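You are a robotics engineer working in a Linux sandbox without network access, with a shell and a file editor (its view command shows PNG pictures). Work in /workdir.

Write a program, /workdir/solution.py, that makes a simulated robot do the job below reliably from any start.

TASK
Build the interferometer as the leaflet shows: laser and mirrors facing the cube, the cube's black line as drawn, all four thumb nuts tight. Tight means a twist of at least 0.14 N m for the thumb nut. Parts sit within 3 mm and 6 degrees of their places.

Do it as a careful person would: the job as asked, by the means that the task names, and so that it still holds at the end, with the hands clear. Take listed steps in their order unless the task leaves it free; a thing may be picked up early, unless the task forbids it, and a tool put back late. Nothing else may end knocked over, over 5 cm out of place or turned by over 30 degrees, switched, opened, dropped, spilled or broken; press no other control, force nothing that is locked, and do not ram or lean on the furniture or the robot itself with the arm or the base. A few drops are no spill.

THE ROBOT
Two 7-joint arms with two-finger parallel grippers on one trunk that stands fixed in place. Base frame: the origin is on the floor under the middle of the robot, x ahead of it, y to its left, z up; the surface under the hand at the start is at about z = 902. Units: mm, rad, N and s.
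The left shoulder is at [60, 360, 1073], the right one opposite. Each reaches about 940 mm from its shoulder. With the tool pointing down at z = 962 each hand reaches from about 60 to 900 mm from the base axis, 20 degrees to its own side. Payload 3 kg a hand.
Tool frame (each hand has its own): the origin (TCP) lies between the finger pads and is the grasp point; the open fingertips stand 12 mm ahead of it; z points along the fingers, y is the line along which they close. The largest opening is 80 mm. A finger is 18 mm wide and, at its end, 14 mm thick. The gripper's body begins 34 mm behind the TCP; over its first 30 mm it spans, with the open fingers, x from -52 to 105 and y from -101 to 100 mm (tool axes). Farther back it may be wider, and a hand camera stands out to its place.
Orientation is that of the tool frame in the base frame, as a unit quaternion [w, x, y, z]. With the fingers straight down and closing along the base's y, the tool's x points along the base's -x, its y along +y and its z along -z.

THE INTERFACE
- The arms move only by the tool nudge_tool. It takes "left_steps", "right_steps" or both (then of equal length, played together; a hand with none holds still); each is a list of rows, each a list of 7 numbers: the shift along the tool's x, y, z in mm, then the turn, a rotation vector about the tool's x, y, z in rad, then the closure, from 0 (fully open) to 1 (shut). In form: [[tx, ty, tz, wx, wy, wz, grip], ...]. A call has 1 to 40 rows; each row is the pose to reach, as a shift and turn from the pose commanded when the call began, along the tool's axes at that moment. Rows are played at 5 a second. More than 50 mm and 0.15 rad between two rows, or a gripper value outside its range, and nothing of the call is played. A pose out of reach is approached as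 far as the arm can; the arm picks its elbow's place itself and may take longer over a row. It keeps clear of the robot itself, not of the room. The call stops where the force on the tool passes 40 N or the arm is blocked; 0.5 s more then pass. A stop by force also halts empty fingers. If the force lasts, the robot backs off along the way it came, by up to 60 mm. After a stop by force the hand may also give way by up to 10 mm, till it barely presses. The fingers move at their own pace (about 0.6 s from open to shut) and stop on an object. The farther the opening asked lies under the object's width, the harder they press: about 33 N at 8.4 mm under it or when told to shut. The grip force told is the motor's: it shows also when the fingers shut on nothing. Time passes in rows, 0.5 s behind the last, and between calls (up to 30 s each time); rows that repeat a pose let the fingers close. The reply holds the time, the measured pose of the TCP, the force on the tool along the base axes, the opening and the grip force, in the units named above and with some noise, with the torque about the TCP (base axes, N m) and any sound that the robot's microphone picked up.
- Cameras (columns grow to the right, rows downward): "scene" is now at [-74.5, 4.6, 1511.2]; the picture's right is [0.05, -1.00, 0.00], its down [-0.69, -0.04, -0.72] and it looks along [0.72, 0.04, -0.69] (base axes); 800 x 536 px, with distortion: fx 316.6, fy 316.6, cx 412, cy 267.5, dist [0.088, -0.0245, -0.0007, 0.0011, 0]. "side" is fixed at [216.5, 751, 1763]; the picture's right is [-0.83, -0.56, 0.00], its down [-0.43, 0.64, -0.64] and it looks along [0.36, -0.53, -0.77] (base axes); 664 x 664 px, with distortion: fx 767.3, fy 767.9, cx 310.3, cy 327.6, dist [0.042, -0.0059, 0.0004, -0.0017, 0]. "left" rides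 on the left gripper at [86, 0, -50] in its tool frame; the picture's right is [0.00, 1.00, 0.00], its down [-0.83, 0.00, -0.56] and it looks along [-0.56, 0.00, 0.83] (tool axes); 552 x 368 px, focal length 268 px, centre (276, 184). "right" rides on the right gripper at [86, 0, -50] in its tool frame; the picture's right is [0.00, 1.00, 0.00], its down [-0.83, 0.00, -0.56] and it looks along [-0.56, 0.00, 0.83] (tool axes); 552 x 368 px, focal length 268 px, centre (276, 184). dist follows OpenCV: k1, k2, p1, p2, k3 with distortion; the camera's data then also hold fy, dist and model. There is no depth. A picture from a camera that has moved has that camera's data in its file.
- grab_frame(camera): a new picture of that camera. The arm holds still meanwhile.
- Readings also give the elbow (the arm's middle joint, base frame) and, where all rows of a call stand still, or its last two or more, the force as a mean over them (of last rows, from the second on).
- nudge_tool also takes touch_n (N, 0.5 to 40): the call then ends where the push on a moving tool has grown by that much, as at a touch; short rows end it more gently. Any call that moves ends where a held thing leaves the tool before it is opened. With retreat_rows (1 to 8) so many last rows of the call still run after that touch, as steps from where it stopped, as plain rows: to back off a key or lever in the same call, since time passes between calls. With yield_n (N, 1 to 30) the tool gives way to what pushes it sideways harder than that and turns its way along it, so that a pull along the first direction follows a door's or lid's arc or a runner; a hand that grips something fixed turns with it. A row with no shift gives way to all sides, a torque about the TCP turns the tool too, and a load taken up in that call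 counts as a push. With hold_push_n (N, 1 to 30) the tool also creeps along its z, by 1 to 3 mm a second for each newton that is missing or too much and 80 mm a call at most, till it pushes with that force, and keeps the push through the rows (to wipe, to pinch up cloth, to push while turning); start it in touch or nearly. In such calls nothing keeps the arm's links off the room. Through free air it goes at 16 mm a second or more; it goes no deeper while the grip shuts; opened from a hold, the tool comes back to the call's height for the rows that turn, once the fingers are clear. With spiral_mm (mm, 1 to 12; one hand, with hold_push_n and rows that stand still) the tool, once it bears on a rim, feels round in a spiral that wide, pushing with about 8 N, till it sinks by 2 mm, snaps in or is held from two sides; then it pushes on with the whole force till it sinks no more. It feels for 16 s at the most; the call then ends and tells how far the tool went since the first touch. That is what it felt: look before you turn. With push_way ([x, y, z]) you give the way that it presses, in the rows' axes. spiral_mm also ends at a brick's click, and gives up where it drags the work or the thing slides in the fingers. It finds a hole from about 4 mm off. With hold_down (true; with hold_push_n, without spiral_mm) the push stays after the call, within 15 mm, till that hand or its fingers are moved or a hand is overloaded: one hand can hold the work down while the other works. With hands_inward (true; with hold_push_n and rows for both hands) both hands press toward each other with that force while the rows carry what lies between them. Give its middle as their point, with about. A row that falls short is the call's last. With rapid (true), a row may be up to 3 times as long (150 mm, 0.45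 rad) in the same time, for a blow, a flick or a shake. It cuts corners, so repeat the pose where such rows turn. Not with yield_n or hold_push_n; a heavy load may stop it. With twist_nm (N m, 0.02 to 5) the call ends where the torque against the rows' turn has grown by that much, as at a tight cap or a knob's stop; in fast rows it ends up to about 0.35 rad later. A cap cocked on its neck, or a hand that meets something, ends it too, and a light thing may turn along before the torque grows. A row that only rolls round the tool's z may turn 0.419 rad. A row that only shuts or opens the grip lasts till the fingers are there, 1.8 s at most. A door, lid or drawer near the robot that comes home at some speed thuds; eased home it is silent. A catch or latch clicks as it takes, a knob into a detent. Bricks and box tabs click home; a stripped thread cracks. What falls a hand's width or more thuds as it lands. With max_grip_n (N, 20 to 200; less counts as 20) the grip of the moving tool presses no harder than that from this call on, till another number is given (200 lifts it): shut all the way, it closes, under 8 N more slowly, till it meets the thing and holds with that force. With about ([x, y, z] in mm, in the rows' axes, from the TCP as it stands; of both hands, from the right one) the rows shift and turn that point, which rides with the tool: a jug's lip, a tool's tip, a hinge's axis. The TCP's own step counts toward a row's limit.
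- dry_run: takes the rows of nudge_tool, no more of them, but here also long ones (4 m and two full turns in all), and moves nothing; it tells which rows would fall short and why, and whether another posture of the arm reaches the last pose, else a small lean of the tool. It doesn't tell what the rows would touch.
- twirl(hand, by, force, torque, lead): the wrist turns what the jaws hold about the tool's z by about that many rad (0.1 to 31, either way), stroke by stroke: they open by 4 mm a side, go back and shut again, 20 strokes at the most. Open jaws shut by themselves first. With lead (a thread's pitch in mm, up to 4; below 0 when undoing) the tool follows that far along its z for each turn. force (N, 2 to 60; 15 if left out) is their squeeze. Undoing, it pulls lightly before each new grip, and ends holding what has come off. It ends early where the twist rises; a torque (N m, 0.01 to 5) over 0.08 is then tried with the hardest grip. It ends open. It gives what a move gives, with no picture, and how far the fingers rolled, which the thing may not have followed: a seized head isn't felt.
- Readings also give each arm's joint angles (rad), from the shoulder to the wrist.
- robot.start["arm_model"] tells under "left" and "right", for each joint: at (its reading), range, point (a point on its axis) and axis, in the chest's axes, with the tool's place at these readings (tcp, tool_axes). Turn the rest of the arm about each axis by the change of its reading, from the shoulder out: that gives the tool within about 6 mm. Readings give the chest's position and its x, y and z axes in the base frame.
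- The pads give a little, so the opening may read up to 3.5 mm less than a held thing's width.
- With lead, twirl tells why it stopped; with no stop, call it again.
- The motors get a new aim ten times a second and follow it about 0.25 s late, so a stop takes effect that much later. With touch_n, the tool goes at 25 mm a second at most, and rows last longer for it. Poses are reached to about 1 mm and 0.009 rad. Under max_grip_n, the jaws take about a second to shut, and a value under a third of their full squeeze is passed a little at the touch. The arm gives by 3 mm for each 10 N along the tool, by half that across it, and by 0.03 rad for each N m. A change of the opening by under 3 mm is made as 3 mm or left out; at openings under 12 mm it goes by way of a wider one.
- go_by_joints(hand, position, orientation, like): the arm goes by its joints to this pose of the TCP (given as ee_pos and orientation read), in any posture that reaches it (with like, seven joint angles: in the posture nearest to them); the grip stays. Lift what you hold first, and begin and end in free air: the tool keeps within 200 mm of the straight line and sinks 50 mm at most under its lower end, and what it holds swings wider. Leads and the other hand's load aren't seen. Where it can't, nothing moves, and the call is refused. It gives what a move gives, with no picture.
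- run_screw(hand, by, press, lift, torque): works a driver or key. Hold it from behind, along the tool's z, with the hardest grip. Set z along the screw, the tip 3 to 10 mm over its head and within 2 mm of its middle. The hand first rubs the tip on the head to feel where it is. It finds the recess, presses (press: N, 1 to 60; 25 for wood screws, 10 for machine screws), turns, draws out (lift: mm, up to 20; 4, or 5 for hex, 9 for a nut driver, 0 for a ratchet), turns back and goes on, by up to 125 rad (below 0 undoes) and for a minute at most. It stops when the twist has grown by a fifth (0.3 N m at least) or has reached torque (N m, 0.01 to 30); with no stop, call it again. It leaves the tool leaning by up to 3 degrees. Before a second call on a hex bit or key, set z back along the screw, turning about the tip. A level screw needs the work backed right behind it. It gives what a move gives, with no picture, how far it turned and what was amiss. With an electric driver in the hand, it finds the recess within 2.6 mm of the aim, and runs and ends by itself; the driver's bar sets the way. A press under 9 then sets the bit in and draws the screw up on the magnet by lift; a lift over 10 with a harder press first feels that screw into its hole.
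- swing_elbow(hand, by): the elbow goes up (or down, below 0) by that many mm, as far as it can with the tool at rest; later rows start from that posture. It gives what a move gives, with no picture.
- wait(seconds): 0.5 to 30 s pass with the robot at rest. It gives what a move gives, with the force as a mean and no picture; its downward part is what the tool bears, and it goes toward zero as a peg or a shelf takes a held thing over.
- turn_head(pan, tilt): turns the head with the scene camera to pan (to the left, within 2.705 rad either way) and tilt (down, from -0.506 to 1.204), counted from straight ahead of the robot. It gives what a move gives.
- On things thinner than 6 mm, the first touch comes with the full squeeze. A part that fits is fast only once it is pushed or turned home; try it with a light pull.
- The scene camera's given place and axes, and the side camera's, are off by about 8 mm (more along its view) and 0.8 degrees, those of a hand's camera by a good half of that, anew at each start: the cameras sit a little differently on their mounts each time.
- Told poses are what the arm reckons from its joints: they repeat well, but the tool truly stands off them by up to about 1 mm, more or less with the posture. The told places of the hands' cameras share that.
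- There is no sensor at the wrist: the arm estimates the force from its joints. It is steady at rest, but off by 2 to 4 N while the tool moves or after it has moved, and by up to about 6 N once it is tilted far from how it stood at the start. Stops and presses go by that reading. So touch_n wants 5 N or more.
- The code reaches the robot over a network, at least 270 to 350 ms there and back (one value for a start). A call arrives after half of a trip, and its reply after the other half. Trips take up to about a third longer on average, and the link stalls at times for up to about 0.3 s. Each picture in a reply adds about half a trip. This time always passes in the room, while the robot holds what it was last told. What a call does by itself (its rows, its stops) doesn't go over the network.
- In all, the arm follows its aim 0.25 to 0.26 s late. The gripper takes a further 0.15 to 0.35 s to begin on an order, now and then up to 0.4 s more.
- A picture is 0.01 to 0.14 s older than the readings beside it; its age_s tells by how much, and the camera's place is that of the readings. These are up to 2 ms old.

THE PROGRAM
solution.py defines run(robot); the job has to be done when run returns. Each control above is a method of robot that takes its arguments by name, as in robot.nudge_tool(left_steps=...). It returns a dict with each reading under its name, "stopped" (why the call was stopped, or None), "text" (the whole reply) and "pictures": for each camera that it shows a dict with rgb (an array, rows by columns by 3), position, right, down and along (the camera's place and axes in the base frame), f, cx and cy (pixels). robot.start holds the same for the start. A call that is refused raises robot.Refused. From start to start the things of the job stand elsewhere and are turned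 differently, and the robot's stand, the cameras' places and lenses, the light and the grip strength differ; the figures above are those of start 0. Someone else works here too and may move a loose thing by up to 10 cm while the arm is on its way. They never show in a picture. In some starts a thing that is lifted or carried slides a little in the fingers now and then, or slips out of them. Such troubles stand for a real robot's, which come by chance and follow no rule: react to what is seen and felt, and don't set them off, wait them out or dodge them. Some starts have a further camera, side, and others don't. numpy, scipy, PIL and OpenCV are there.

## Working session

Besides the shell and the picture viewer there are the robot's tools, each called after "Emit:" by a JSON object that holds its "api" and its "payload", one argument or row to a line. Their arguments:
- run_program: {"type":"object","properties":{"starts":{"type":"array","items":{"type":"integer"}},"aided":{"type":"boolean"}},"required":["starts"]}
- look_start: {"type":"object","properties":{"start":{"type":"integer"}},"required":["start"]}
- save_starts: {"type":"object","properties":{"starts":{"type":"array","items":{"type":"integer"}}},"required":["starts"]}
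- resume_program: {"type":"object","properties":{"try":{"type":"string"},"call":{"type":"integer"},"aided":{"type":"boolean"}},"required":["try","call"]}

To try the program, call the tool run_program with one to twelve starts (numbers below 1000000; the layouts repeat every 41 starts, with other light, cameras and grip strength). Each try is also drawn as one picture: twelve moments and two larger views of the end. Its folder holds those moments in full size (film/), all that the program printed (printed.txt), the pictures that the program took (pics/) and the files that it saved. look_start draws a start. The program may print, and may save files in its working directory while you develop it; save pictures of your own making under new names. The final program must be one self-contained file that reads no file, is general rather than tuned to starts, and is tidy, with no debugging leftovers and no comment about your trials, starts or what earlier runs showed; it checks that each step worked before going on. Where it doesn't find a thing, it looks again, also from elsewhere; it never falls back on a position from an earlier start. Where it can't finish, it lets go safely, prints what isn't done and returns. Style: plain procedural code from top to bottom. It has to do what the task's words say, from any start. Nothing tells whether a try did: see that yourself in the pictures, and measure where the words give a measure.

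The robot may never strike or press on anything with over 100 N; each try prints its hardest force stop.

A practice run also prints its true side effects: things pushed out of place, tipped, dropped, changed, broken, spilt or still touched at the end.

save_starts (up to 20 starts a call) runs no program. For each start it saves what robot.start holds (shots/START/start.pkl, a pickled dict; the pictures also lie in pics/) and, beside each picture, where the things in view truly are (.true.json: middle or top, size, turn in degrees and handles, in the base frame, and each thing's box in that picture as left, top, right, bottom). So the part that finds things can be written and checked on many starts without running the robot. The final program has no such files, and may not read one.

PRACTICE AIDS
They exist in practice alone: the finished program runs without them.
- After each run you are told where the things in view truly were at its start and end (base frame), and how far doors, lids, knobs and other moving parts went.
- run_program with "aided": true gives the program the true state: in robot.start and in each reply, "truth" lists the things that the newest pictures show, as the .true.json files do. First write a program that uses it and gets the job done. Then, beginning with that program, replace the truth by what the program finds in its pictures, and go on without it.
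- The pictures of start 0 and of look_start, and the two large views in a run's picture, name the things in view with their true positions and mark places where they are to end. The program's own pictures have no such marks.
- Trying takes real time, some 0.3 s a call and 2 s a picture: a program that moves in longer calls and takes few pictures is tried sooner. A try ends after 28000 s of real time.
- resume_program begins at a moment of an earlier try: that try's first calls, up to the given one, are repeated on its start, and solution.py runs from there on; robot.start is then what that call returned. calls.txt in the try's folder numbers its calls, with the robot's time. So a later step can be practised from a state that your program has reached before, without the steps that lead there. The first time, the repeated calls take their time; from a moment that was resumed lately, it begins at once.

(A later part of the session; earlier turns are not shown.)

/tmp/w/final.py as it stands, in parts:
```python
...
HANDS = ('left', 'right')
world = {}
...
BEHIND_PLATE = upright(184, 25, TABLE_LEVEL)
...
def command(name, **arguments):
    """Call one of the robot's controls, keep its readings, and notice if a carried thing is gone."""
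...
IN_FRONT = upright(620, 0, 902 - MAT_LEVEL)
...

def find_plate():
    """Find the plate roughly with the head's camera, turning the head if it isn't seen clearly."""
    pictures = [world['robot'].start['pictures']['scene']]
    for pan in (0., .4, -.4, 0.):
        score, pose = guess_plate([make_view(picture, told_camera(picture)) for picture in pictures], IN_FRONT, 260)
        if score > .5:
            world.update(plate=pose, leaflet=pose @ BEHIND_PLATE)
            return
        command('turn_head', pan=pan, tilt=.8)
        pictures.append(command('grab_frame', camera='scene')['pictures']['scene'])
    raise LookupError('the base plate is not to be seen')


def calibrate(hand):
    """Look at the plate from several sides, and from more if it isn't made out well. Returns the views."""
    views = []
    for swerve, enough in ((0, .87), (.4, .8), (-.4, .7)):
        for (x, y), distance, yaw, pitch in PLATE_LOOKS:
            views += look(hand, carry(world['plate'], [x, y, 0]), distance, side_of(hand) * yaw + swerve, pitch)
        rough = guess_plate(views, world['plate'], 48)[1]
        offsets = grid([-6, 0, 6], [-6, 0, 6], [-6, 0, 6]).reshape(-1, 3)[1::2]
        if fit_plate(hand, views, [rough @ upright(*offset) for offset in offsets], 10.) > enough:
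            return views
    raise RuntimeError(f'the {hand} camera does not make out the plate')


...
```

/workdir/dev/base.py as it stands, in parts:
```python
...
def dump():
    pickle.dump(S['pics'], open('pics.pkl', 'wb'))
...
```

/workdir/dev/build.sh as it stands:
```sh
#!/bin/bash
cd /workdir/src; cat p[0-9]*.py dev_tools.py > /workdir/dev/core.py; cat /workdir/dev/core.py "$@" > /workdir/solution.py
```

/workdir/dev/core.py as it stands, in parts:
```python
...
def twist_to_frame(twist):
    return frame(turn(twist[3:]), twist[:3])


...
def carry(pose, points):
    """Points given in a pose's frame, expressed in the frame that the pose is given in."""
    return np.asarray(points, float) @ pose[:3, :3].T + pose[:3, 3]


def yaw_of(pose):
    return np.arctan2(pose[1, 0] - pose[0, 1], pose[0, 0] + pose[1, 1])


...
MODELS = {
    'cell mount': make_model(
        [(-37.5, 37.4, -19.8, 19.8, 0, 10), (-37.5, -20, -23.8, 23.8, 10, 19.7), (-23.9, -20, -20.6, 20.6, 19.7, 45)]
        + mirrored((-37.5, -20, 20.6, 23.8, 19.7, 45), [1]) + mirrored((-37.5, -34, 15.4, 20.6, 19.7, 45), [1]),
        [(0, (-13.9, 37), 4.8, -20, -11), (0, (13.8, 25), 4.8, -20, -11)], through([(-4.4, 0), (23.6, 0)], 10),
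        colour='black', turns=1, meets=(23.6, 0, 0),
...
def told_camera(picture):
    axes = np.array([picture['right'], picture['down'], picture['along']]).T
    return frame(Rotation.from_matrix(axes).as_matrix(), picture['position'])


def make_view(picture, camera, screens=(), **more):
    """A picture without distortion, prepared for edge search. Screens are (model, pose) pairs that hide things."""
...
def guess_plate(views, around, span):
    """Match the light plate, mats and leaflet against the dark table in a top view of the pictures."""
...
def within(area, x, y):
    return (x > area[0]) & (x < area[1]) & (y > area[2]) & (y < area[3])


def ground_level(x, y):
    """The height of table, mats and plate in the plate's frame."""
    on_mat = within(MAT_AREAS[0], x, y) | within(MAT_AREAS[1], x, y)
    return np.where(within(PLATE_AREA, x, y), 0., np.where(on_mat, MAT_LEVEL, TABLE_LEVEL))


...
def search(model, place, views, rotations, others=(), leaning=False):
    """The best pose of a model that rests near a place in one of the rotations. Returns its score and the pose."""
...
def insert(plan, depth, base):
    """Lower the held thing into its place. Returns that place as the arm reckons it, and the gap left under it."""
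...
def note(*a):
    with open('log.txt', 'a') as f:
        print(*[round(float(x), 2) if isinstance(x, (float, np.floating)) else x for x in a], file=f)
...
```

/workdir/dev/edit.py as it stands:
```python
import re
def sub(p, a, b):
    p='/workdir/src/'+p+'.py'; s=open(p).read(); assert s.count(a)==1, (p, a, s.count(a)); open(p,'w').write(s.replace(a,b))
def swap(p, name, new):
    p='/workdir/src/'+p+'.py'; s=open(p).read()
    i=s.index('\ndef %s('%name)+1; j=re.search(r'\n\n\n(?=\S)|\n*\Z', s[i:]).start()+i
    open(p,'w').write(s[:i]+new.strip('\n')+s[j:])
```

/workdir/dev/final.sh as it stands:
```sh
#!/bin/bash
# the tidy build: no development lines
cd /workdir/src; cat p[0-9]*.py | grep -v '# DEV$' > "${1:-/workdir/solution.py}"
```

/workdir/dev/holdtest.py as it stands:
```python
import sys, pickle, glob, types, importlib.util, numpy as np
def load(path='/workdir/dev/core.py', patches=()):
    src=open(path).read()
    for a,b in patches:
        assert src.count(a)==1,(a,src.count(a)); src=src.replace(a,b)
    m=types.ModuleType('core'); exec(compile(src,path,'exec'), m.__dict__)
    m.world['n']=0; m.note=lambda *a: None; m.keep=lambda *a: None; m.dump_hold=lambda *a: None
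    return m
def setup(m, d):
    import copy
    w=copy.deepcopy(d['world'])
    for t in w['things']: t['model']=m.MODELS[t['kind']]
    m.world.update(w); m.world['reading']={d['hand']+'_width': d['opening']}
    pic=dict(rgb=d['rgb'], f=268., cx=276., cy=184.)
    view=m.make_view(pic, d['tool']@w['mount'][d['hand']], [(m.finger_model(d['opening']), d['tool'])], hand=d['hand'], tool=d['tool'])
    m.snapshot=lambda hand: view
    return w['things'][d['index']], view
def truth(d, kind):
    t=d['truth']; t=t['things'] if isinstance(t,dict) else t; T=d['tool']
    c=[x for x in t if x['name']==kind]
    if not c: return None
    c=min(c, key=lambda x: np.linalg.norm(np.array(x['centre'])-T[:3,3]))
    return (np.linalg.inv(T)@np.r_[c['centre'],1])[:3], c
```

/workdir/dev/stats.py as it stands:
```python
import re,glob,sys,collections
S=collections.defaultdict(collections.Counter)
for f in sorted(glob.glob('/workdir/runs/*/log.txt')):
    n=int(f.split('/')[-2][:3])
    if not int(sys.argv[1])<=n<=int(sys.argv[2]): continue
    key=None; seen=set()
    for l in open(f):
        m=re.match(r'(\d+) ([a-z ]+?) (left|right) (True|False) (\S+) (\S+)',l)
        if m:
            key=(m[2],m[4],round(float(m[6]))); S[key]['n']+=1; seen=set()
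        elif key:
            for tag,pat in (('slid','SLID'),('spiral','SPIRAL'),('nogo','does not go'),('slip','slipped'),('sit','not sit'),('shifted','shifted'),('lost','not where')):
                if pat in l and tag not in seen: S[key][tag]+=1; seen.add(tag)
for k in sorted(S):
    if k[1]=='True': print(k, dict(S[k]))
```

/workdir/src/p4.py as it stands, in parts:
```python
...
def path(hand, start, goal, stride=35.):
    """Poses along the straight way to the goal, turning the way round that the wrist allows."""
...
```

```bash
cd /tmp/w; cat > a3.py <<'E'
import sys, os, re; sys.path.insert(0,'/workdir/dev')
from holdtest import *
np.set_printoptions(precision=1, suppress=True, linewidth=200)
m=load(); W=m.world
PL={}
for f in glob.glob('/workdir/runs/0[23]*_start*/log.txt'):
    n=int(re.search(r'start(\d+)',f).group(1))%41
    for line in open(f):
        if line.startswith('plate '):
            v=[float(x) for x in line.split('[')[1].split(']')[0].split()]
            PL[n]=np.array([585+50*round((v[0]-585)/50), -37+50*round((v[1]+37)/50)])
pickle.dump(PL,open('PL.pkl','wb'))
rows=[]
for n in sorted(int(n) for n in os.listdir('/workdir/shots'))[int(sys.argv[1])::2]:
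    st=pickle.load(open(f'/workdir/shots/{n}/start.pkl','rb')); P=st['pictures']
    V={k:m.make_view(P[k],m.told_camera(P[k])) for k in ('scene','left','right')}
    s,p=m.guess_plate([V['scene']],m.IN_FRONT,260)
    s2,p2=m.guess_plate([V['left'],V['right']],p,80)
    s3,p3=m.guess_plate(list(V.values()),m.IN_FRONT,260)
    t=PL[n%41]
    print(n,'%.2f'%s,p[:2,3]-t,'| hands %.2f'%s2,p2[:2,3]-t,'%.1f'%np.degrees(m.yaw_of(p2)),'| all %.2f'%s3,p3[:2,3]-t,flush=True)
E
(timeout 560 python3 a3.py 0 > o1.txt 2>&1 &  timeout 560 python3 a3.py 1 > o2.txt 2>&1; wait); cat o1.txt o2.txt | sort -n
```

```text
0 0.83 [-17.   9.] | hands 0.72 [3. 9.] 0.0 | all 0.85 [-13.   9.]
1 0.86 [21. -5.] | hands 0.82 [ 1. -1.] 0.0 | all 0.89 [ 5. -1.]
2 0.88 [ 7. 25.] | hands 0.85 [-1.  1.] 0.0 | all 0.86 [ 3. 25.]
3 0.75 [41. 15.] | hands 0.76 [-7. -1.] 0.0 | all 0.76 [-7.  3.]
4 0.85 [10.69 -1.7 ] | hands 0.74 [-1.31 -5.7 ] 0.0 | all 0.89 [ 2.69 -1.49]
5 0.90 [15. -7.] | hands 0.89 [3. 5.] 0.0 | all 0.92 [7. 1.]
6 0.83 [11. -7.] | hands 0.79 [-1.  1.] 0.0 | all 0.87 [-1.  1.]
7 0.85 [ 3. 15.] | hands 0.84 [-1. -1.] 0.0 | all 0.86 [-1.  7.]
8 0.81 [-11.   1.] | hands 0.86 [-7. -3.] 0.0 | all 0.87 [-7. -3.]
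9 0.88 [ 3. -7.] | hands 0.74 [3. 1.] 0.0 | all 0.88 [ 3. -7.]
10 0.87 [-9.72 10.16] | hands 0.81 [-1.72  2.16] 0.0 | all 0.89 [-5.  5.]
11 0.83 [11. -5.] | hands 0.81 [3. 3.] 0.0 | all 0.88 [7. 3.]
12 0.82 [-25. -11.] | hands 0.73 [-1.  1.] 0.0 | all 0.81 [-13.32  -4.31]
13 0.88 [-9. -7.] | hands 0.78 [-5.  1.] 0.0 | all 0.88 [-9. -3.]
14 0.80 [23. -1.] | hands 0.82 [-1.  3.] 0.0 | all 0.82 [-1.  3.]
15 0.86 [ -2.35 -14.04] | hands 0.75 [-2.35  1.96] 0.0 | all 0.88 [-5. -3.]
16 0.86 [-9.  3.] | hands 0.83 [-1.    2.79] -1.5 | all 0.87 [-5.  3.]
17 0.88 [-9.  9.] | hands 0.74 [6.79 0.58] -1.5 | all 0.89 [0.79 5.92]
18 0.88 [3. 1.] | hands 0.81 [-1.  1.] 0.0 | all 0.90 [3. 1.]
19 0.83 [-9. 13.] | hands 0.80 [-1.  1.] 0.0 | all 0.87 [-9.  5.]
20 0.81 [ 21. -11.] | hands 0.77 [-3.  1.] 0.0 | all 0.85 [ 1. -3.]
21 0.86 [-10.45  -8.17] | hands 0.69 [-2.45  3.83] 0.0 | all 0.86 [-10.56  -4.17]
22 0.82 [-3.  3.] | hands 0.78 [-3.  3.] 0.0 | all 0.85 [-7.  3.]
23 0.80 [-10.58   2.89] | hands 0.80 [-2.58  2.89] 0.0 | all 0.83 [-3.  3.]
24 0.85 [ 5. -9.] | hands 0.75 [-3. -5.] 0.0 | all 0.87 [ 1. -5.]
25 0.84 [-9. 15.] | hands 0.77 [-1.  7.] 0.0 | all 0.87 [-1.  7.]
26 0.86 [1. 3.] | hands 0.86 [-3. -5.] 0.0 | all 0.88 [-3. -1.]
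27 0.85 [-13.  21.] | hands 0.85 [-1.  1.] 0.0 | all 0.86 [-9. 13.]
28 0.89 [ 3. -1.] | hands 0.85 [ 3. -1.] 0.0 | all 0.91 [ 3. -1.]
29 0.87 [-11.   7.] | hands 0.86 [ 1. -1.] 0.0 | all 0.89 [-7.  3.]
60 0.85 [-21.  -3.] | hands 0.77 [-5. -3.] 0.0 | all 0.87 [-17.  -3.]
101 0.86 [-13.  13.] | hands 0.77 [-0.69  1.32] 1.5 | all 0.87 [-5.  9.]
123 0.83 [-13.  21.] | hands 0.69 [-1. -3.] 0.0 | all 0.85 [-5. 13.]
124 0.91 [11.19  3.66] | hands 0.90 [3.19 3.66] 0.0 | all 0.91 [1. 3.]
125 0.87 [-21.  -3.] | hands 0.78 [-1.  9.] 0.0 | all 0.85 [-5.  1.]
126 0.82 [13. -9.] | hands 0.79 [ 1. -1.] 0.0 | all 0.86 [ 1. -5.]
127 0.75 [ -7. -21.] | hands 0.76 [1. 3.] 0.0 | all 0.79 [-3.  3.]
128 0.90 [ 3. -7.] | hands 0.87 [-1.  5.] 0.0 | all 0.90 [-1. -3.]
129 0.86 [-21.  13.] | hands 0.83 [-5. -3.] 0.0 | all 0.87 [-5.  5.]
130 0.86 [-5.  7.] | hands 0.79 [-1. -1.] 0.0 | all 0.89 [-1.  3.]
131 0.82 [0.05 0.59] | hands 0.79 [ 0.05 -3.41] 0.0 | all 0.85 [ 1. -3.]
132 0.86 [-13.   5.] | hands 0.79 [ 3. -3.] 0.0 | all 0.86 [-5.  1.]
133 0.84 [-21.  -3.] | hands 0.79 [-9.  1.] 0.0 | all 0.87 [-13.   1.]
134 0.85 [-1.09 -9.94] | hands 0.74 [6.91 2.06] 0.0 | all 0.86 [ 3. -1.]
135 0.80 [ -1. -15.] | hands 0.75 [-1. -7.] 0.0 | all 0.83 [-1. -7.]
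136 0.86 [8.79 5.71] | hands 0.80 [0.79 1.71] 0.0 | all 0.88 [3. 1.]
137 0.79 [24.56 -7.38] | hands 0.87 [ 4.56 -3.38] 0.0 | all 0.86 [ 7. -1.]
138 0.84 [ 16.26 -11.51] | hands 0.76 [-3.74  4.49] 0.0 | all 0.87 [ 3. -3.]
139 0.84 [-13.  19.] | hands 0.83 [-1.  3.] 0.0 | all 0.85 [-5. 11.]
140 0.88 [19. 25.] | hands 0.81 [-1. -3.] 0.0 | all 0.85 [ 7. 21.]
141 0.86 [-5.  1.] | hands 0.82 [-1. -3.] 0.0 | all 0.89 [-5. -3.]
142 0.81 [-39.17  19.09] | hands 0.76 [ 0.83 -0.91] 0.0 | all 0.78 [-7.31  2.13]
143 0.86 [ -7. -15.] | hands 0.80 [-3.  1.] 0.0 | all 0.86 [-7. -3.]
144 0.86 [-10.76   3.82] | hands 0.71 [-2.76 -0.18] 0.0 | all 0.87 [-5.  1.]
145 0.81 [25.  3.] | hands 0.76 [-3. -5.] 0.0 | all 0.85 [ 1. -1.]
146 0.82 [5. 3.] | hands 0.80 [-3.    2.79] 1.5 | all 0.84 [1. 3.]
147 0.83 [ 1. -1.] | hands 0.76 [5. 7.] 0.0 | all 0.86 [1. 3.]
148 0.85 [-13.   3.] | hands 0.76 [11. -1.] 0.0 | all 0.84 [-1. -1.]
149 0.85 [-3. 27.] | hands 0.83 [ 1. -5.] 0.0 | all 0.83 [-3. 23.]
150 0.87 [3. 1.] | hands 0.83 [-1.  5.] 0.0 | all 0.87 [3. 1.]
151 0.86 [-25.33   0.04] | hands 0.84 [-1.33 -7.96] 0.0 | all 0.85 [-9. -5.]
152 0.85 [-19.   3.] | hands 0.81 [ 1. -1.] 0.0 | all 0.87 [-7.96  2.86]
177 0.88 [ 11. -11.] | hands 0.77 [-1.  1.] 0.0 | all 0.90 [ 3. -3.]
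181 0.87 [15.  1.] | hands 0.72 [3. 1.] 0.0 | all 0.90 [7. 1.]
183 0.86 [7. 5.] | hands 0.78 [-5.  1.] 0.0 | all 0.88 [-1.  1.]
218 0.88 [-7.29 23.92] | hands 0.75 [-3.29  3.92] 0.0 | all 0.88 [-5. 13.]
222 0.84 [-17.  -3.] | hands 0.79 [-1.  1.] 0.0 | all 0.88 [-9. -3.]
224 0.85 [-14.66  -0.28] | hands 0.73 [ 5.34 -0.28] 0.0 | all 0.87 [-5.  1.]
265 0.85 [-9. -3.] | hands 0.80 [-5.  1.] 0.0 | all 0.89 [-5. -3.]
306 0.87 [-9.  1.] | hands 0.78 [3. 1.] 0.0 | all 0.88 [-5.  1.]
347 0.86 [7. 5.] | hands 0.74 [-1. -3.] 0.0 | all 0.88 [3. 1.]
```

```bash
cd /tmp/w; cat > e4.py <<'E'
import sys; sys.path.insert(0,'/workdir/dev')
from edit import *
swap('p8', 'find_plate', '''
def find_plate():
    """Find the plate roughly with the head's camera, turning the head if need be, and then with the hands' cameras."""
    first = {name: make_view(picture, told_camera(picture)) for name, picture in world['robot'].start['pictures'].items()}
    views = [first['scene']]
    for pan in (0., .4, -.4, 0.):
        score, pose = guess_plate(views, IN_FRONT, 260)
        note('scene', score)  # DEV
        if score > .5:
            score, closer = guess_plate([first[hand] for hand in HANDS], pose, 80)
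            world['plate'] = closer if score > .6 else pose
            world['leaflet'] = world['plate'] @ BEHIND_PLATE
            return
        command('turn_head', pan=pan, tilt=.8)
        picture = command('grab_frame', camera='scene')['pictures']['scene']
        views.append(make_view(picture, told_camera(picture)))
    raise LookupError('the base plate is not to be seen')
''')
sub('p8', """    first = {name: make_view(picture, told_camera(picture)) for name, picture in world['robot'].start['pictures'].items()}
""", """    pictures = world['robot'].start['pictures']
    first = {name: make_view(pictures[name], told_camera(pictures[name])) for name in ('scene', *HANDS)}
""")
sub('p8', "guess_plate(views, world['plate'], 48)", "guess_plate(views, world['plate'], 80)")
E
python3 e4.py; /workdir/dev/build.sh; /workdir/dev/final.sh /tmp/w/final.py; python3 /workdir/dev/lint.py /tmp/w/final.py
cd /workdir; sed -n 1,90p runs/037_start64/log.txt | cut -c1-200
```

```text
unused top ['run']
scene 0.84
plate left 0.97 [634.8  12.9 912.2   0.1  -0.    0. ] [0.97 0.97 0.97 0.97 0.97 0.97 0.97 0.97 0.97 0.97 0.97 0.97 0.97]
plate right 0.85 [634.5  12.7 911.8  -0.1  -0.1  -0. ] [0.85 0.85 0.85 0.85 0.85 0.85 0.85 0.85 0.85 0.85 0.85 0.85 0.85]
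plate right 0.85 [634.5  12.7 912.4  -0.   -0.1  -0. ] [0.85 0.85 0.85 0.85 0.85 0.85 0.85 0.85 0.85 0.85 0.85 0.85 0.85]
plate left 0.97 [634.8  12.9 912.3   0.1  -0.    0. ] [0.97]
plate right 0.85 [634.5  12.7 912.3  -0.   -0.1  -0. ] [0.85]
rack 1.47 [0.6  0.71 0.89]
  found lens holder 0.92 [ 63.8 317.8 -11.6  -0.1   0.3  59.9]
  found viewing screen 0.77 [ -1.7 239.6 -11.1   0.2   0.2 159.2]
  found laser riser 0.84 [-154.2  356.1  -12.    -1.5   -1.9  131.9]
  found prism table 0.87 [-82.8 483.5 -11.2  -2.5   2.9 118.1]
  ways 0.0 [-13.  -0.   0.  40.] [40] green
  found laser head 0.87 [316.5 392.8 -12.6  -1.2  -1.9  59.6]
  found cell mount 0.66 [-238.7 -231.8  -13.2   -0.4   -0.6   56.4]
  found clamp bridge 0.94 [147.2 346.1 -10.5  -0.2  -0.3  76.7]
  found thumb nut 0.8 [ 111.  -350.1  -11.8   -0.2   -1.7   -3. ]
  found thumb nut 0.79 [-136.9 -117.8  -12.7   -1.4    0.1    3.2]
  found thumb nut 0.78 [  48.5 -469.   -13.1   -3.    -1.6    5. ]
  found thumb nut 0.82 [-204.    31.8  -12.6   -0.3   -0.2    1.3]
  ways 0.0 [ 0.  0. 83. 83.] [83] white
  found splitter cube 0.88 [ 66.4 439.7 -10.5   0.1   0.1 -92.9]
  review red 0.63 387.0
  review red 0.7 411.0
  review blue 0.63 444.0
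  found cell mount 0.71 [ -66.8 -343.6  -14.5   -0.4    0.2   71. ]
0 cell mount right True 0.76 48.0 [-28.75   0.    22.75] tilts [0. 0.]  
  fit 14 0.72 320.0 [ 2.2  0.8  0.3 -0.1 -0.1 -0. ]
  fit 15 0.66 468.0 [-0.5  0.   0.5  0.2  0.1  0. ]
  held 47.9 0.51 123.0 [-1.7  0.3 -0.1 -0.1 -0.4  0.1]
  held 47.9 0.56 124.0 [-0.2  0.1 -0.2 -0.2  1.1  0.1]
  held 47.9 0.56 124.0 [-0.1  0.   0.  -0.1  0.6  0. ]
  target 17 0.93 388.0 [ 0.92  0.69 -1.  ] [ 0.  0.  0. -0. -0. -0.]
   lower stopped in row 20 (right hand): the force on the tool changed by as much as was asked; the commanded pose now lies on the row's line, as far along as the tool got 9.36 [1.3, 0.6, 1.2]
  SPIRAL 6.36 stopped in row 2 (right hand): it sank and bears again, or is held from two sides; the commanded pose is now the measured one [-0.1 -0.5 -0.1] [ 2.4 -0.1  6.6  0.3 -0.3  1.7]
   lower stopped in row 5 (right hand): the force on the tool changed by as much as was asked; the commanded pose now lies on the row's line, as far along as the tool got 9.46 [-0.5, 1.7, 0.4]
  gap 6.46 [-0.5, 1.7, 0.4]
  held 47.9 0.44 124.0 [-0.   0.1 -0.1 -0.  -0.2 -0.1]
  held 47.9 0.52 124.0 [ 0.1  0.1  0.5  0.  -3.1 -0.1]
  held 47.9 0.68 147.0 [ 3.   0.4 -1.7  0.2 -5.3  0. ]
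  held 47.9 0.69 147.0 [ 3.1  0.4 -1.7  0.2 -5.3  0. ]
  held 47.9 0.6 150.0 [ 4.6 -0.  -2.8  0.4 -6.1  0.1]
  held 47.9 0.63 150.0 [ 3.6  0.3 -2.1  0.3 -5.4  0.1]
  held 47.9 0.59 150.0 [ 4.8 -0.  -2.9  0.3 -6.2  0. ]
  held 47.9 0.61 140.0 [ 2.2  0.3 -1.   0.1 -4.7 -0. ]
  SLID 18 0.52 [ 0.1  0.1  0.5  0.  -3.1 -0.1]
  held 47.9 0.54 126.0 [-0.1  0.  -0.1  0.2 -1.3 -0.1]
  target 19 0.9 413.0 [ 0.85  0.79 -0.94] [ 0.  0.  0. -0. -0. -0.]
   lower stopped in row 20 (right hand): the force on the tool changed by as much as was asked; the commanded pose now lies on the row's line, as far along as the tool got 8.65 [3.1, -0.5, 2.9]
  SPIRAL 5.65 stopped in row 2 (right hand): it sank and bears again, or is held from two sides; the commanded pose is now the measured one [0.2  0.6  0.01] [ 2.4 -0.6  5.9  0.1 -0.5 -0.7]
   lower stopped in row 5 (right hand): the force on the tool changed by as much as was asked; the commanded pose now lies on the row's line, as far along as the tool got 8.65 [0.2, 0.2, 1.0]
  gap 5.65 [0.2, 0.2, 1.0]
  held 47.9 0.47 136.0 [-0.3  0.2 -0.6 -0.  -0.6  0.1]
  held 47.9 0.41 136.0 [ 0.   0.1 -0.1  0.2  0.  -0. ]
  target 20 0.9 404.0 [ 0.81  0.93 -0.53] [ 0.  0.  0. -0. -0. -0.]
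   lower stopped in row 22 (right hand): the force on the tool changed by as much as was asked; the commanded pose now lies on the row's line, as far along as the tool got 8.74 [0.9, 0.9, -0.3]
  SPIRAL 5.74 stopped in row 2 (right hand): it sank and bears again, or is held from two sides; the commanded pose is now the measured one [-0.01 -1.7   0.11] [ 2.2 -0.6  5.6 -0.1  0.1  3.1]
   lower stopped in row 5 (right hand): the force on the tool changed by as much as was asked; the commanded pose now lies on the row's line, as far along as the tool got 8.64 [-2.0, 1.0, 0.5]
  gap 5.64 [-2.0, 1.0, 0.5]
TROUBLE (0,): the cell mount does not go into its place 110 [-129.6  413.7  320.3] [77.3 -1.4 63.5]
  fit 21 0.36 318.0 [-2.   0.4  0.3 -0.7 -0.4  0.2]
  fit 21 0.33 318.0 [-2.3 -0.5  2.1 -0.7 -0.9 -1.5]
  fit 21 0.27 310.0 [-2.3  2.8  0.9  1.4  0.3  3.3]
  fit 21 0.23 303.0 [ 0.5 -1.1  0.9 -3.9 -2.1  0.1]
  fit 21 0.25 304.0 [-1.5  0.8  1.  -0.2 -0.9  1.3]
  fit 21 0.18 289.0 [-2.2 -0.6  0.3 -0.8  0.7 -0.9]
TROUBLE (0,): the cell mount is not where it should be 119 [-129.7  413.8  320.3] [-179.2  150.4   68.3]
  review brass 0.9 247.0
  found cell mount 0.82 [-184.   174.7  -12.7   -0.4    0.4  101.2]
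0 cell mount left True 0.72 48.0 [-28.75   0.    22.75] tilts [0. 0.]  
  fit 23 0.83 358.0 [-0.6  0.1 -0.3  0.   0.4 -0.1]
  fit 24 0.79 592.0 [ 0.3  0.1  0.6 -0.4 -0.3  0.2]
  held 47.9 0.79 206.0 [ 0.1 -0.1 -0.1 -0.4  0.5  0.1]
  held 47.9 0.8 206.0 [ 0.1 -0.1 -0.  -0.  -0.7 -0.2]
  held 47.9 0.79 206.0 [ 0.  -0.  -0.1 -0.1 -0.2 -0. ]
  target 26 0.88 403.0 [-0.03  0.54 -0.55] [ 0.  0.  0. -0. -0. -0.]
  gap 0.37 [-0.1, -0.1, 1.6]
  fit 27 0.79 343.0 [ 0.6 -0.2 -0.3  0.1 -0.1  0.1]
  fit 27 0.49 361.0 [-0.6  0.2 -3.   0.7  0.   0.1]
  fit 27 0.38 361.0 [ 0.6 -0.1 -0.8 -0.1 -0.5  0.3]
  fit 27 0.33 364.0 [ 2.  -0.2  0.3 -0.3 -3.8  0.5]
  fit 27 0.28 362.0 [ 3.  -0.2  1.2 -0.7 -4.3  0.4]
  fit 27 0.28 356.0 [-0.3 -0.3 -1.7  0.2  2.9 -0.1]
1 cell mount right True 1.2 18.0 [-28.7   14.67  46.  ] tilts [1. 0.]  
  fit 28 0.65 350.0 [-0.6  1.2 -0.4  0.8 -0.2 -0.8]
  fit 29 0.67 690.0 [-0.4  0.4 -0.2  0.1  0.4  0. ]
  held 17.9 0.67 313.0 [-0.   0.4  0.  -0.4 -0.2  0.1]
  held 17.9 0.57 313.0 [-0.3  0.1  0.1  0.1 -0.3 -0.1]
  held 17.9 0.61 321.0 [-0.   0.1  0.   0.   0.2 -0.1]
  target 31 0.9 395.0 [ 1.06  0.9  -0.63] [ 0.  0.  0.  0.  0. -0.]
  gap -1.54 [1.8, 1.7, 0.6]
```

```bash
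cd /workdir; grep -c . runs/037*/log.txt | tr '\n' ' '; echo; grep -H "SPIRAL\|SLID" runs/037*/log.txt | cut -c6-220; echo; grep -h "^inspect" runs/037*/log.txt | sort -k3 -n | head -8; python3 dev/stats.py 37 37
```

```text
runs/037_start100/log.txt:408 runs/037_start101/log.txt:60 runs/037_start102/log.txt:404 runs/037_start64/log.txt:483 runs/037_start92/log.txt:438 runs/037_start93/log.txt:447 runs/037_start94/log.txt:456 runs/037_start95/log.txt:417 runs/037_start96/log.txt:423 runs/037_start97/log.txt:420 runs/037_start98/log.txt:410 runs/037_start99/log.txt:396 
037_start100/log.txt:  SPIRAL 24.96 stopped in row 2 (right hand): it sank and bears again, or is held from two sides; the commanded pose is now the measured one [ 2.54  0.43 24.16] [ 0.2  2.8  0.8  0.6  0.2 -0.1]
037_start64/log.txt:  SPIRAL 6.36 stopped in row 2 (right hand): it sank and bears again, or is held from two sides; the commanded pose is now the measured one [-0.1 -0.5 -0.1] [ 2.4 -0.1  6.6  0.3 -0.3  1.7]
037_start64/log.txt:  SLID 18 0.52 [ 0.1  0.1  0.5  0.  -3.1 -0.1]
037_start64/log.txt:  SPIRAL 5.65 stopped in row 2 (right hand): it sank and bears again, or is held from two sides; the commanded pose is now the measured one [0.2  0.6  0.01] [ 2.4 -0.6  5.9  0.1 -0.5 -0.7]
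037_start64/log.txt:  SPIRAL 5.74 stopped in row 2 (right hand): it sank and bears again, or is held from two sides; the commanded pose is now the measured one [-0.01 -1.7   0.11] [ 2.2 -0.6  5.6 -0.1  0.1  3.1]
037_start64/log.txt:  SLID 36 0.75 [-1.9 -0.   1.1 -0.  -0.4  0. ]
037_start64/log.txt:  SPIRAL 14.82 stopped in row 2 (left hand): it sank and bears again, or is held from two sides; the commanded pose is now the measured one [-1.62 -0.01 10.06] [1.5 0.1 4.7 0.1 0.1 0.3]
037_start64/log.txt:  SLID 54 0.61 [-0.1 -0.1 -0.5  0.1  0.1 -0.1]
037_start92/log.txt:  SPIRAL 23.94 stopped in row 2 (right hand): it sank and bears again, or is held from two sides; the commanded pose is now the measured one [-2.31 -0.46  8.46] [ 0.5  0.5 18.   0.2 -5.3 -0.9]
037_start92/log.txt:  SLID 23 0.7 [-0.8  0.1 -1.5 -0.2 13.   0.1]
037_start92/log.txt:  SPIRAL 23.48 stopped in row 2 (right hand): it sank and bears again, or is held from two sides; the commanded pose is now the measured one [-2.24 -0.24 16.27] [-2.8 -0.1  8.2 -0.4 -1.4 -1.9]
037_start92/log.txt:  SLID 25 0.75 [-0.3 -0.1  0.8  0.2  7.8  0.4]
037_start92/log.txt:  SPIRAL 24.6 stopped in row 2 (right hand): it sank and bears again, or is held from two sides; the commanded pose is now the measured one [ 4.94 -0.02 24.84] [-1.7 -0.6 -0.7 -0.   0.1 -0.4]
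037_start93/log.txt:  SPIRAL 9.12 stopped in row 2 (right hand): it sank and bears again, or is held from two sides; the commanded pose is now the measured one [-1.15  1.01  9.59] [-1.1 -0.9 -0.2  0.3 -0.5  0.2]
037_start93/log.txt:  SLID 41 0.58 [-0.   0.1  0.1 -0.1 -0.6  0.3]
037_start93/log.txt:  SPIRAL 77.64 stopped in row 2 (left hand): it sank and bears again, or is held from two sides; the commanded pose is now the measured one [-0.56 -0.02 78.1 ] [ 1.1  0.3 -0.4 -0.1  0.1  0.2]
037_start93/log.txt:  SLID 85 0.78 [-3.   0.4  0.8 -0.3  4.8 -0.1]
037_start93/log.txt:  SPIRAL 14.19 stopped in row 2 (right hand): it sank and bears again, or is held from two sides; the commanded pose is now the measured one [-2.06 -0.89  9.87] [ 2.7 -0.3  4.5 -0.1 -0.3 -0.1]
037_start93/log.txt:  SLID 112 0.72 [-1.1  0.   1.8  0.2 -0.8 -0.1]
037_start94/log.txt:  SPIRAL 23.96 stopped in row 2 (right hand): it sank and bears again, or is held from two sides; the commanded pose is now the measured one [-2.75  1.24 23.98] [-1.4 -2.2  1.4 -0.  -2.7 -1.4]
037_start94/log.txt:  SLID 50 0.79 [-0.   0.1 -0.3 -0.2 -2.8  0. ]
037_start94/log.txt:  SLID 100 0.73 [-2.2 -0.   1.4 -0.  -0.1  0. ]
037_start94/log.txt:  SPIRAL 14.32 stopped in row 2 (right hand): it sank and bears again, or is held from two sides; the commanded pose is now the measured one [-3.78 -0.86  9.59] [ 2.4 -0.8  4.3  0.  -0.6 -0.3]
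037_start94/log.txt:  SPIRAL 8.11 stopped in row 2 (left hand): it sank and bears again, or is held from two sides; the commanded pose is now the measured one [-2.37  1.1   8.69] [ 1.9  0.9 -0.8  0.1  0.4  0.3]
037_start94/log.txt:  SLID 113 0.93 [-0.   0.  -1.2 -0.1 -0.8  0. ]
037_start95/log.txt:  SLID 89 0.84 [-2.   0.3  0.5  0.2  4.4 -0.2]
037_start95/log.txt:  SPIRAL 14.84 stopped in row 2 (right hand): it sank and bears again, or is held from two sides; the commanded pose is now the measured one [-0.52 -0.16 10.17] [-2.5  0.3  5.   0.3  0.4  0.1]
037_start96/log.txt:  SPIRAL 10.99 stopped in row 2 (right hand): it sank and bears again, or is held from two sides; the commanded pose is now the measured one [-0.68  0.44 10.4 ] [-0.5 -0.7  0.3  0.3  0.6 -0.1]
037_start96/log.txt:  SPIRAL 14.74 stopped in row 2 (right hand): it sank and bears again, or is held from two sides; the commanded pose is now the measured one [ 2.64 -0.22 10.07] [ 0.8  0.2  4.4  0.1 -0.  -0.8]
037_start96/log.txt:  SPIRAL 15.29 stopped in row 2 (right hand): it sank and bears again, or is held from two sides; the commanded pose is now the measured one [ 0.14 -0.04  9.94] [-0.8 -0.   5.4 -0.1  0.  -0.1]
037_start96/log.txt:  SPIRAL 15.31 stopped in row 2 (left hand): it sank and bears again, or is held from two sides; the commanded pose is now the measured one [-1.53 -0.22 10.27] [ 1.   0.3  5.   0.2 -0.2  0.2]
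037_start97/log.txt:  SLID 27 0.7 [-2.   0.1  0.2  0.   4.8 -0. ]
037_start97/log.txt:  SLID 79 0.77 [-3.1  0.1  1.2 -0.1  5.3 -0. ]
037_start97/log.txt:  SPIRAL 14.55 stopped in row 2 (right hand): it sank and bears again, or is held from two sides; the commanded pose is now the measured one [-3.25  0.04  9.56] [-2.5  0.1  4.9 -0.1 -0.1 -0. ]
037_start97/log.txt:  SLID 87 0.84 [-0.2  0.  -0.7 -0.   4.4 -0. ]

inspect 14 0.65 [ 0.1  0.7 -1.4  0.2  0.7 -0.5]
inspect 6 0.65 [ 0.3  0.1 -1.1 -1.  -0.1  0. ]
inspect 14 0.67 [ 1.1  0.7 -1.1  0.5  0.  -0.2]
inspect 14 0.7 [-0.  -0.  -1.4  0.6  0.7  0.4]
inspect 0 0.71 [ 0.9 -0.4 -1.7  0.3 -0.7  0.3]
inspect 14 0.71 [ 0.2  0.1 -1.6  1.   0.8  0.6]
inspect 1 0.72 [ 1.1  0.4 -0.6  0.1 -1.4 -0. ]
inspect 15 0.72 [-0.9  0.2 -1.2  0.2  0.5 -0.2]
('cell mount', 'True', 18) {'n': 3}
('cell mount', 'True', 40) {'n': 3}
('cell mount', 'True', 48) {'n': 21, 'lost': 3, 'slip': 2, 'spiral': 5, 'slid': 2, 'nogo': 1}
('clamp bridge', 'True', 18) {'n': 1}
('clamp bridge', 'True', 62) {'n': 10}
('laser head', 'True', 28) {'n': 13, 'slip': 1, 'lost': 1}
('laser riser', 'True', 59) {'n': 11, 'spiral': 1}
('lens cell', 'True', 9) {'n': 11, 'spiral': 1, 'slid': 1}
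('lens holder', 'True', 48) {'n': 11, 'spiral': 1}
('mirror cell', 'True', 9) {'n': 22, 'slid': 3}
('prism table', 'True', 33) {'n': 12, 'slip': 1}
('splitter cube', 'True', 25) {'n': 12, 'slip': 1}
('thumb nut', 'True', 22) {'n': 47, 'slid': 7, 'spiral': 8, 'lost': 2, 'slip': 1}
('viewing screen', 'True', 4) {'n': 12, 'lost': 1, 'slid': 1}
```

```bash
cd /workdir/runs/037_start64; ls k0[12]*; cat /workdir/dev/mont.py | head -20; python3 - <<'E'
import cv2, glob, numpy as np
fs=[glob.glob(f'k0{n}_*')[0] for n in (15,16,17,18)]
ims=[cv2.imread(f) for f in fs]
ims=[cv2.resize(i,None,fx=.8,fy=.8,interpolation=cv2.INTER_AREA) for i in ims]
cv2.imwrite('/tmp/w/m.png',np.vstack([np.hstack(ims[:2]),np.hstack(ims[2:])]))
E
```

```text
k010_found.jpg
k011_found.jpg
k012_found.jpg
k013_found.jpg
k014_fit.jpg
k015_fit.jpg
k016_held.jpg
k017_above.jpg
k018_slid.jpg
k019_above.jpg
k020_above.jpg
k021_fit.jpg
k022_found.jpg
k023_fit.jpg
k024_fit.jpg
k025_held.jpg
k026_above.jpg
k027_fit.jpg
k028_fit.jpg
k029_fit.jpg
import pickle, numpy as np, cv2, sys
def mont(ims, cols, out):
    while len(ims)%cols: ims.append(np.zeros_like(ims[0]))
    cv2.imwrite(out, np.vstack([np.hstack(ims[i:i+cols]) for i in range(0,len(ims),cols)]))
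def crop(p, half=100, z=2.4, gam=1., c=(276,184)):
    im=cv2.getRectSubPix(np.ascontiguousarray(p['rgb'][...,::-1]),(2*half,2*half),(float(c[0]),float(c[1])))
    im=(255*(im/255.)**gam).astype(np.uint8)
    return cv2.resize(im[::-1,::-1],None,fx=z,fy=z,interpolation=cv2.INTER_CUBIC)
```

View /tmp/w/m.png

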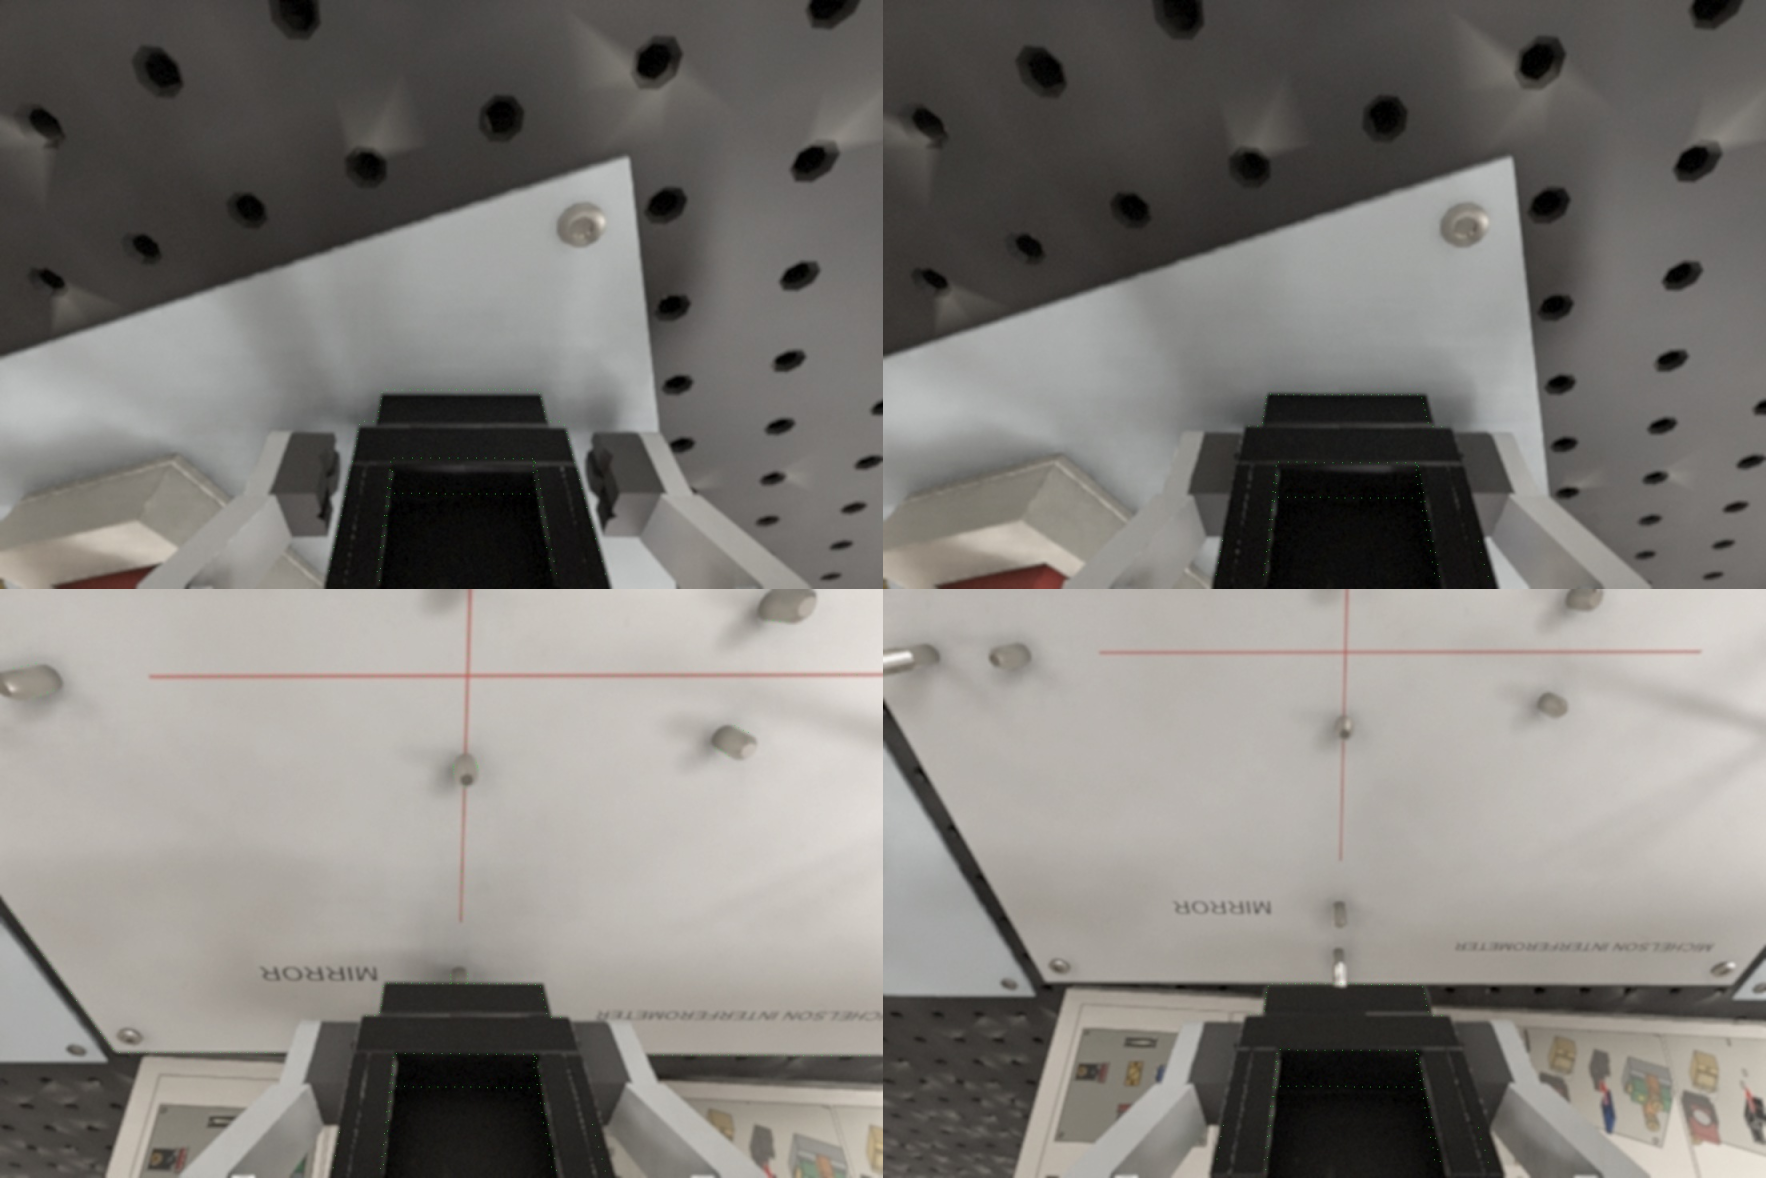

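```bash
cd /tmp/w; cat > a4.py <<'E'
import sys, os, re; sys.path.insert(0,'/workdir/dev')
from holdtest import *
import collections
np.set_printoptions(precision=1, suppress=True, linewidth=200)
m=load()
E=collections.defaultdict(list); G=collections.defaultdict(list)
for f in sorted(glob.glob('/workdir/runs/0[23]*_start*/log.txt')):
    if int(f.split('/')[-2][:3])<24: continue
    kind=None
    for line in open(f):
        r=re.match(r'  found ([a-z ]+) ([\d.]+) \[(.*)\]',line)
        if r:
            v=np.array(r.group(3).split(),float); X=m.twist_to_frame(v/[1,1,1,57.3,57.3,57.3])
            if X[2,2]>.99 and not m.within(m.PLATE_AREA,*v[:2]):
                model=m.MODELS[r.group(1)]; c=m.carry(X,model['corners']); g=m.ground_level(c[:,0],c[:,1])
                if np.ptp(g)==0: E[r.group(1)].append(v[2]-g[0])
        r=re.match(r'\d+ ([a-z ]+) (left|right) (True|False) [\d.]+ ([\d.]+)',line)
        if r: kind=(r.group(1),round(float(r.group(4))))
        r=re.match(r'  gap (\S+)',line)
        if r: G[kind].append(float(r.group(1)))
for k in sorted(E):
    a=np.array(E[k]); print(k.ljust(15),len(a),'mean %.1f sd %.1f'%(a.mean(),a.std()),np.percentile(a,[0,2,10,90,98,100]))
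for k in sorted(G):
    a=np.array(G[k]); print(str(k).ljust(25),len(a),np.percentile(a,[0,2,10,50,90,98,100]))
E
python3 a4.py; python3 /workdir/dev/stats.py 24 37
```

```text
cell mount      147 mean -1.0 sd 0.7 [-4.5  -2.91 -1.8  -0.3   0.01  0.1 ]
clamp bridge    60 mean -0.4 sd 0.6 [-1.8  -1.68 -1.4   0.3   0.68  1.1 ]
laser head      74 mean -0.3 sd 0.6 [-1.9  -1.75 -1.07  0.47  0.96  1.1 ]
laser riser     63 mean -0.9 sd 0.8 [-2.8  -2.33 -1.88  0.28  0.63  1.  ]
lens cell       2 mean 9.2 sd 10.1 [-0.9  -0.5   1.12 17.28 18.9  19.3 ]
lens holder     79 mean -1.0 sd 0.5 [-2.   -1.8  -1.6  -0.4   0.09  0.2 ]
mirror cell     3 mean 6.5 sd 9.5 [-0.3  -0.29 -0.26 15.98 19.2  20.  ]
prism table     73 mean -0.5 sd 0.6 [-1.8  -1.76 -1.3   0.28  0.7   1.  ]
splitter cube   69 mean -0.1 sd 0.5 [-1.3  -1.2  -0.8   0.42  0.89  1.  ]
thumb nut       321 mean -0.7 sd 0.5 [-2.2 -1.9 -1.3 -0.1  0.3  0.7]
viewing screen  72 mean -0.2 sd 0.5 [-1.4  -1.2  -0.8   0.4   0.76  0.9 ]
('cell mount', 18)        16 [-1.66 -1.62 -1.45 -1.04 -0.39 -0.24 -0.18]
('cell mount', 40)        18 [-2.28 -2.03 -1.08 -0.26  0.15  0.48  0.61]
('cell mount', 48)        134 [-3.03 -1.04 -0.72 -0.06  1.04  6.79  7.8 ]
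('clamp bridge', 18)      5 [-0.99 -0.92 -0.66 -0.05  0.12  0.15  0.16]
('clamp bridge', 62)      73 [-1.65 -0.71 -0.47 -0.02  0.44  0.55  0.67]
('laser head', 28)        78 [-1.38 -0.72 -0.28  0.17  0.66  0.85  1.24]
('laser riser', 59)       77 [-1.4  -1.19 -0.64 -0.12  0.25  0.37  0.54]
('lens cell', 9)          66 [-2.33 -1.63 -1.17 -0.03  0.57  0.76  0.88]
('lens cell', 40)         15 [-1.24 -1.23 -1.15 -0.8  24.05 24.41 24.45]
('lens holder', 48)       78 [-1.5  -1.47 -1.09 -0.63  0.    0.19  0.33]
('mirror cell', 9)        153 [-3.09 -2.62 -1.29 -0.36  2.46  9.87 19.85]
('mirror cell', 40)       20 [-3.14 -3.04 -2.47 -1.09 -0.22  0.02  0.09]
('prism table', 33)       73 [-0.84 -0.73 -0.65 -0.18  0.25  0.41  0.47]
('prism table', 54)       6 [-0.69 -0.67 -0.58 -0.23  3.14  5.22  5.74]
('splitter cube', 25)     79 [-0.38 -0.07  0.03  0.51  0.82  1.05  2.99]
('thumb nut', 22)         313 [2.47 4.47 4.98 5.65 6.52 6.89 7.17]
('viewing screen', 4)     77 [-2.44 -2.15 -1.71 -0.86 -0.09  0.15  0.5 ]
('viewing screen', 52)    1 [0.04 0.04 0.04 0.04 0.04 0.04 0.04]
('cell mount', 'True', 18) {'n': 18, 'slip': 2}
('cell mount', 'True', 40) {'n': 19, 'spiral': 3, 'slip': 1}
('cell mount', 'True', 48) {'n': 148, 'lost': 15, 'slip': 8, 'spiral': 11, 'sit': 1, 'slid': 11, 'nogo': 1}
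('clamp bridge', 'True', 18) {'n': 5, 'slid': 1, 'spiral': 1}
('clamp bridge', 'True', 62) {'n': 77, 'slid': 1, 'slip': 4, 'spiral': 3}
('laser head', 'True', 28) {'n': 87, 'slip': 7, 'lost': 2, 'slid': 8}
('laser riser', 'True', 59) {'n': 81, 'slip': 3, 'spiral': 9, 'slid': 1, 'lost': 1}
('lens cell', 'True', 9) {'n': 69, 'spiral': 7, 'slid': 2, 'slip': 3}
('lens cell', 'True', 40) {'n': 13, 'spiral': 6, 'nogo': 1, 'slid': 3}
('lens holder', 'True', 48) {'n': 83, 'lost': 2, 'slip': 3, 'spiral': 2, 'slid': 1}
('mirror cell', 'True', 9) {'n': 149, 'spiral': 28, 'slid': 26, 'slip': 5, 'nogo': 4, 'lost': 1}
('mirror cell', 'True', 40) {'n': 22, 'spiral': 10, 'slid': 3, 'slip': 2}
('prism table', 'True', 33) {'n': 80, 'slip': 6, 'slid': 1, 'lost': 1}
('prism table', 'True', 54) {'n': 7, 'lost': 1, 'spiral': 1}
('splitter cube', 'True', 25) {'n': 83, 'spiral': 1, 'slid': 11, 'lost': 3, 'slip': 2}
('thumb nut', 'True', 22) {'n': 356, 'slip': 19, 'slid': 27, 'shifted': 2, 'spiral': 55, 'lost': 22}
('viewing screen', 'True', 4) {'n': 85, 'lost': 8, 'slid': 2}
('viewing screen', 'True', 52) {'n': 1}
```

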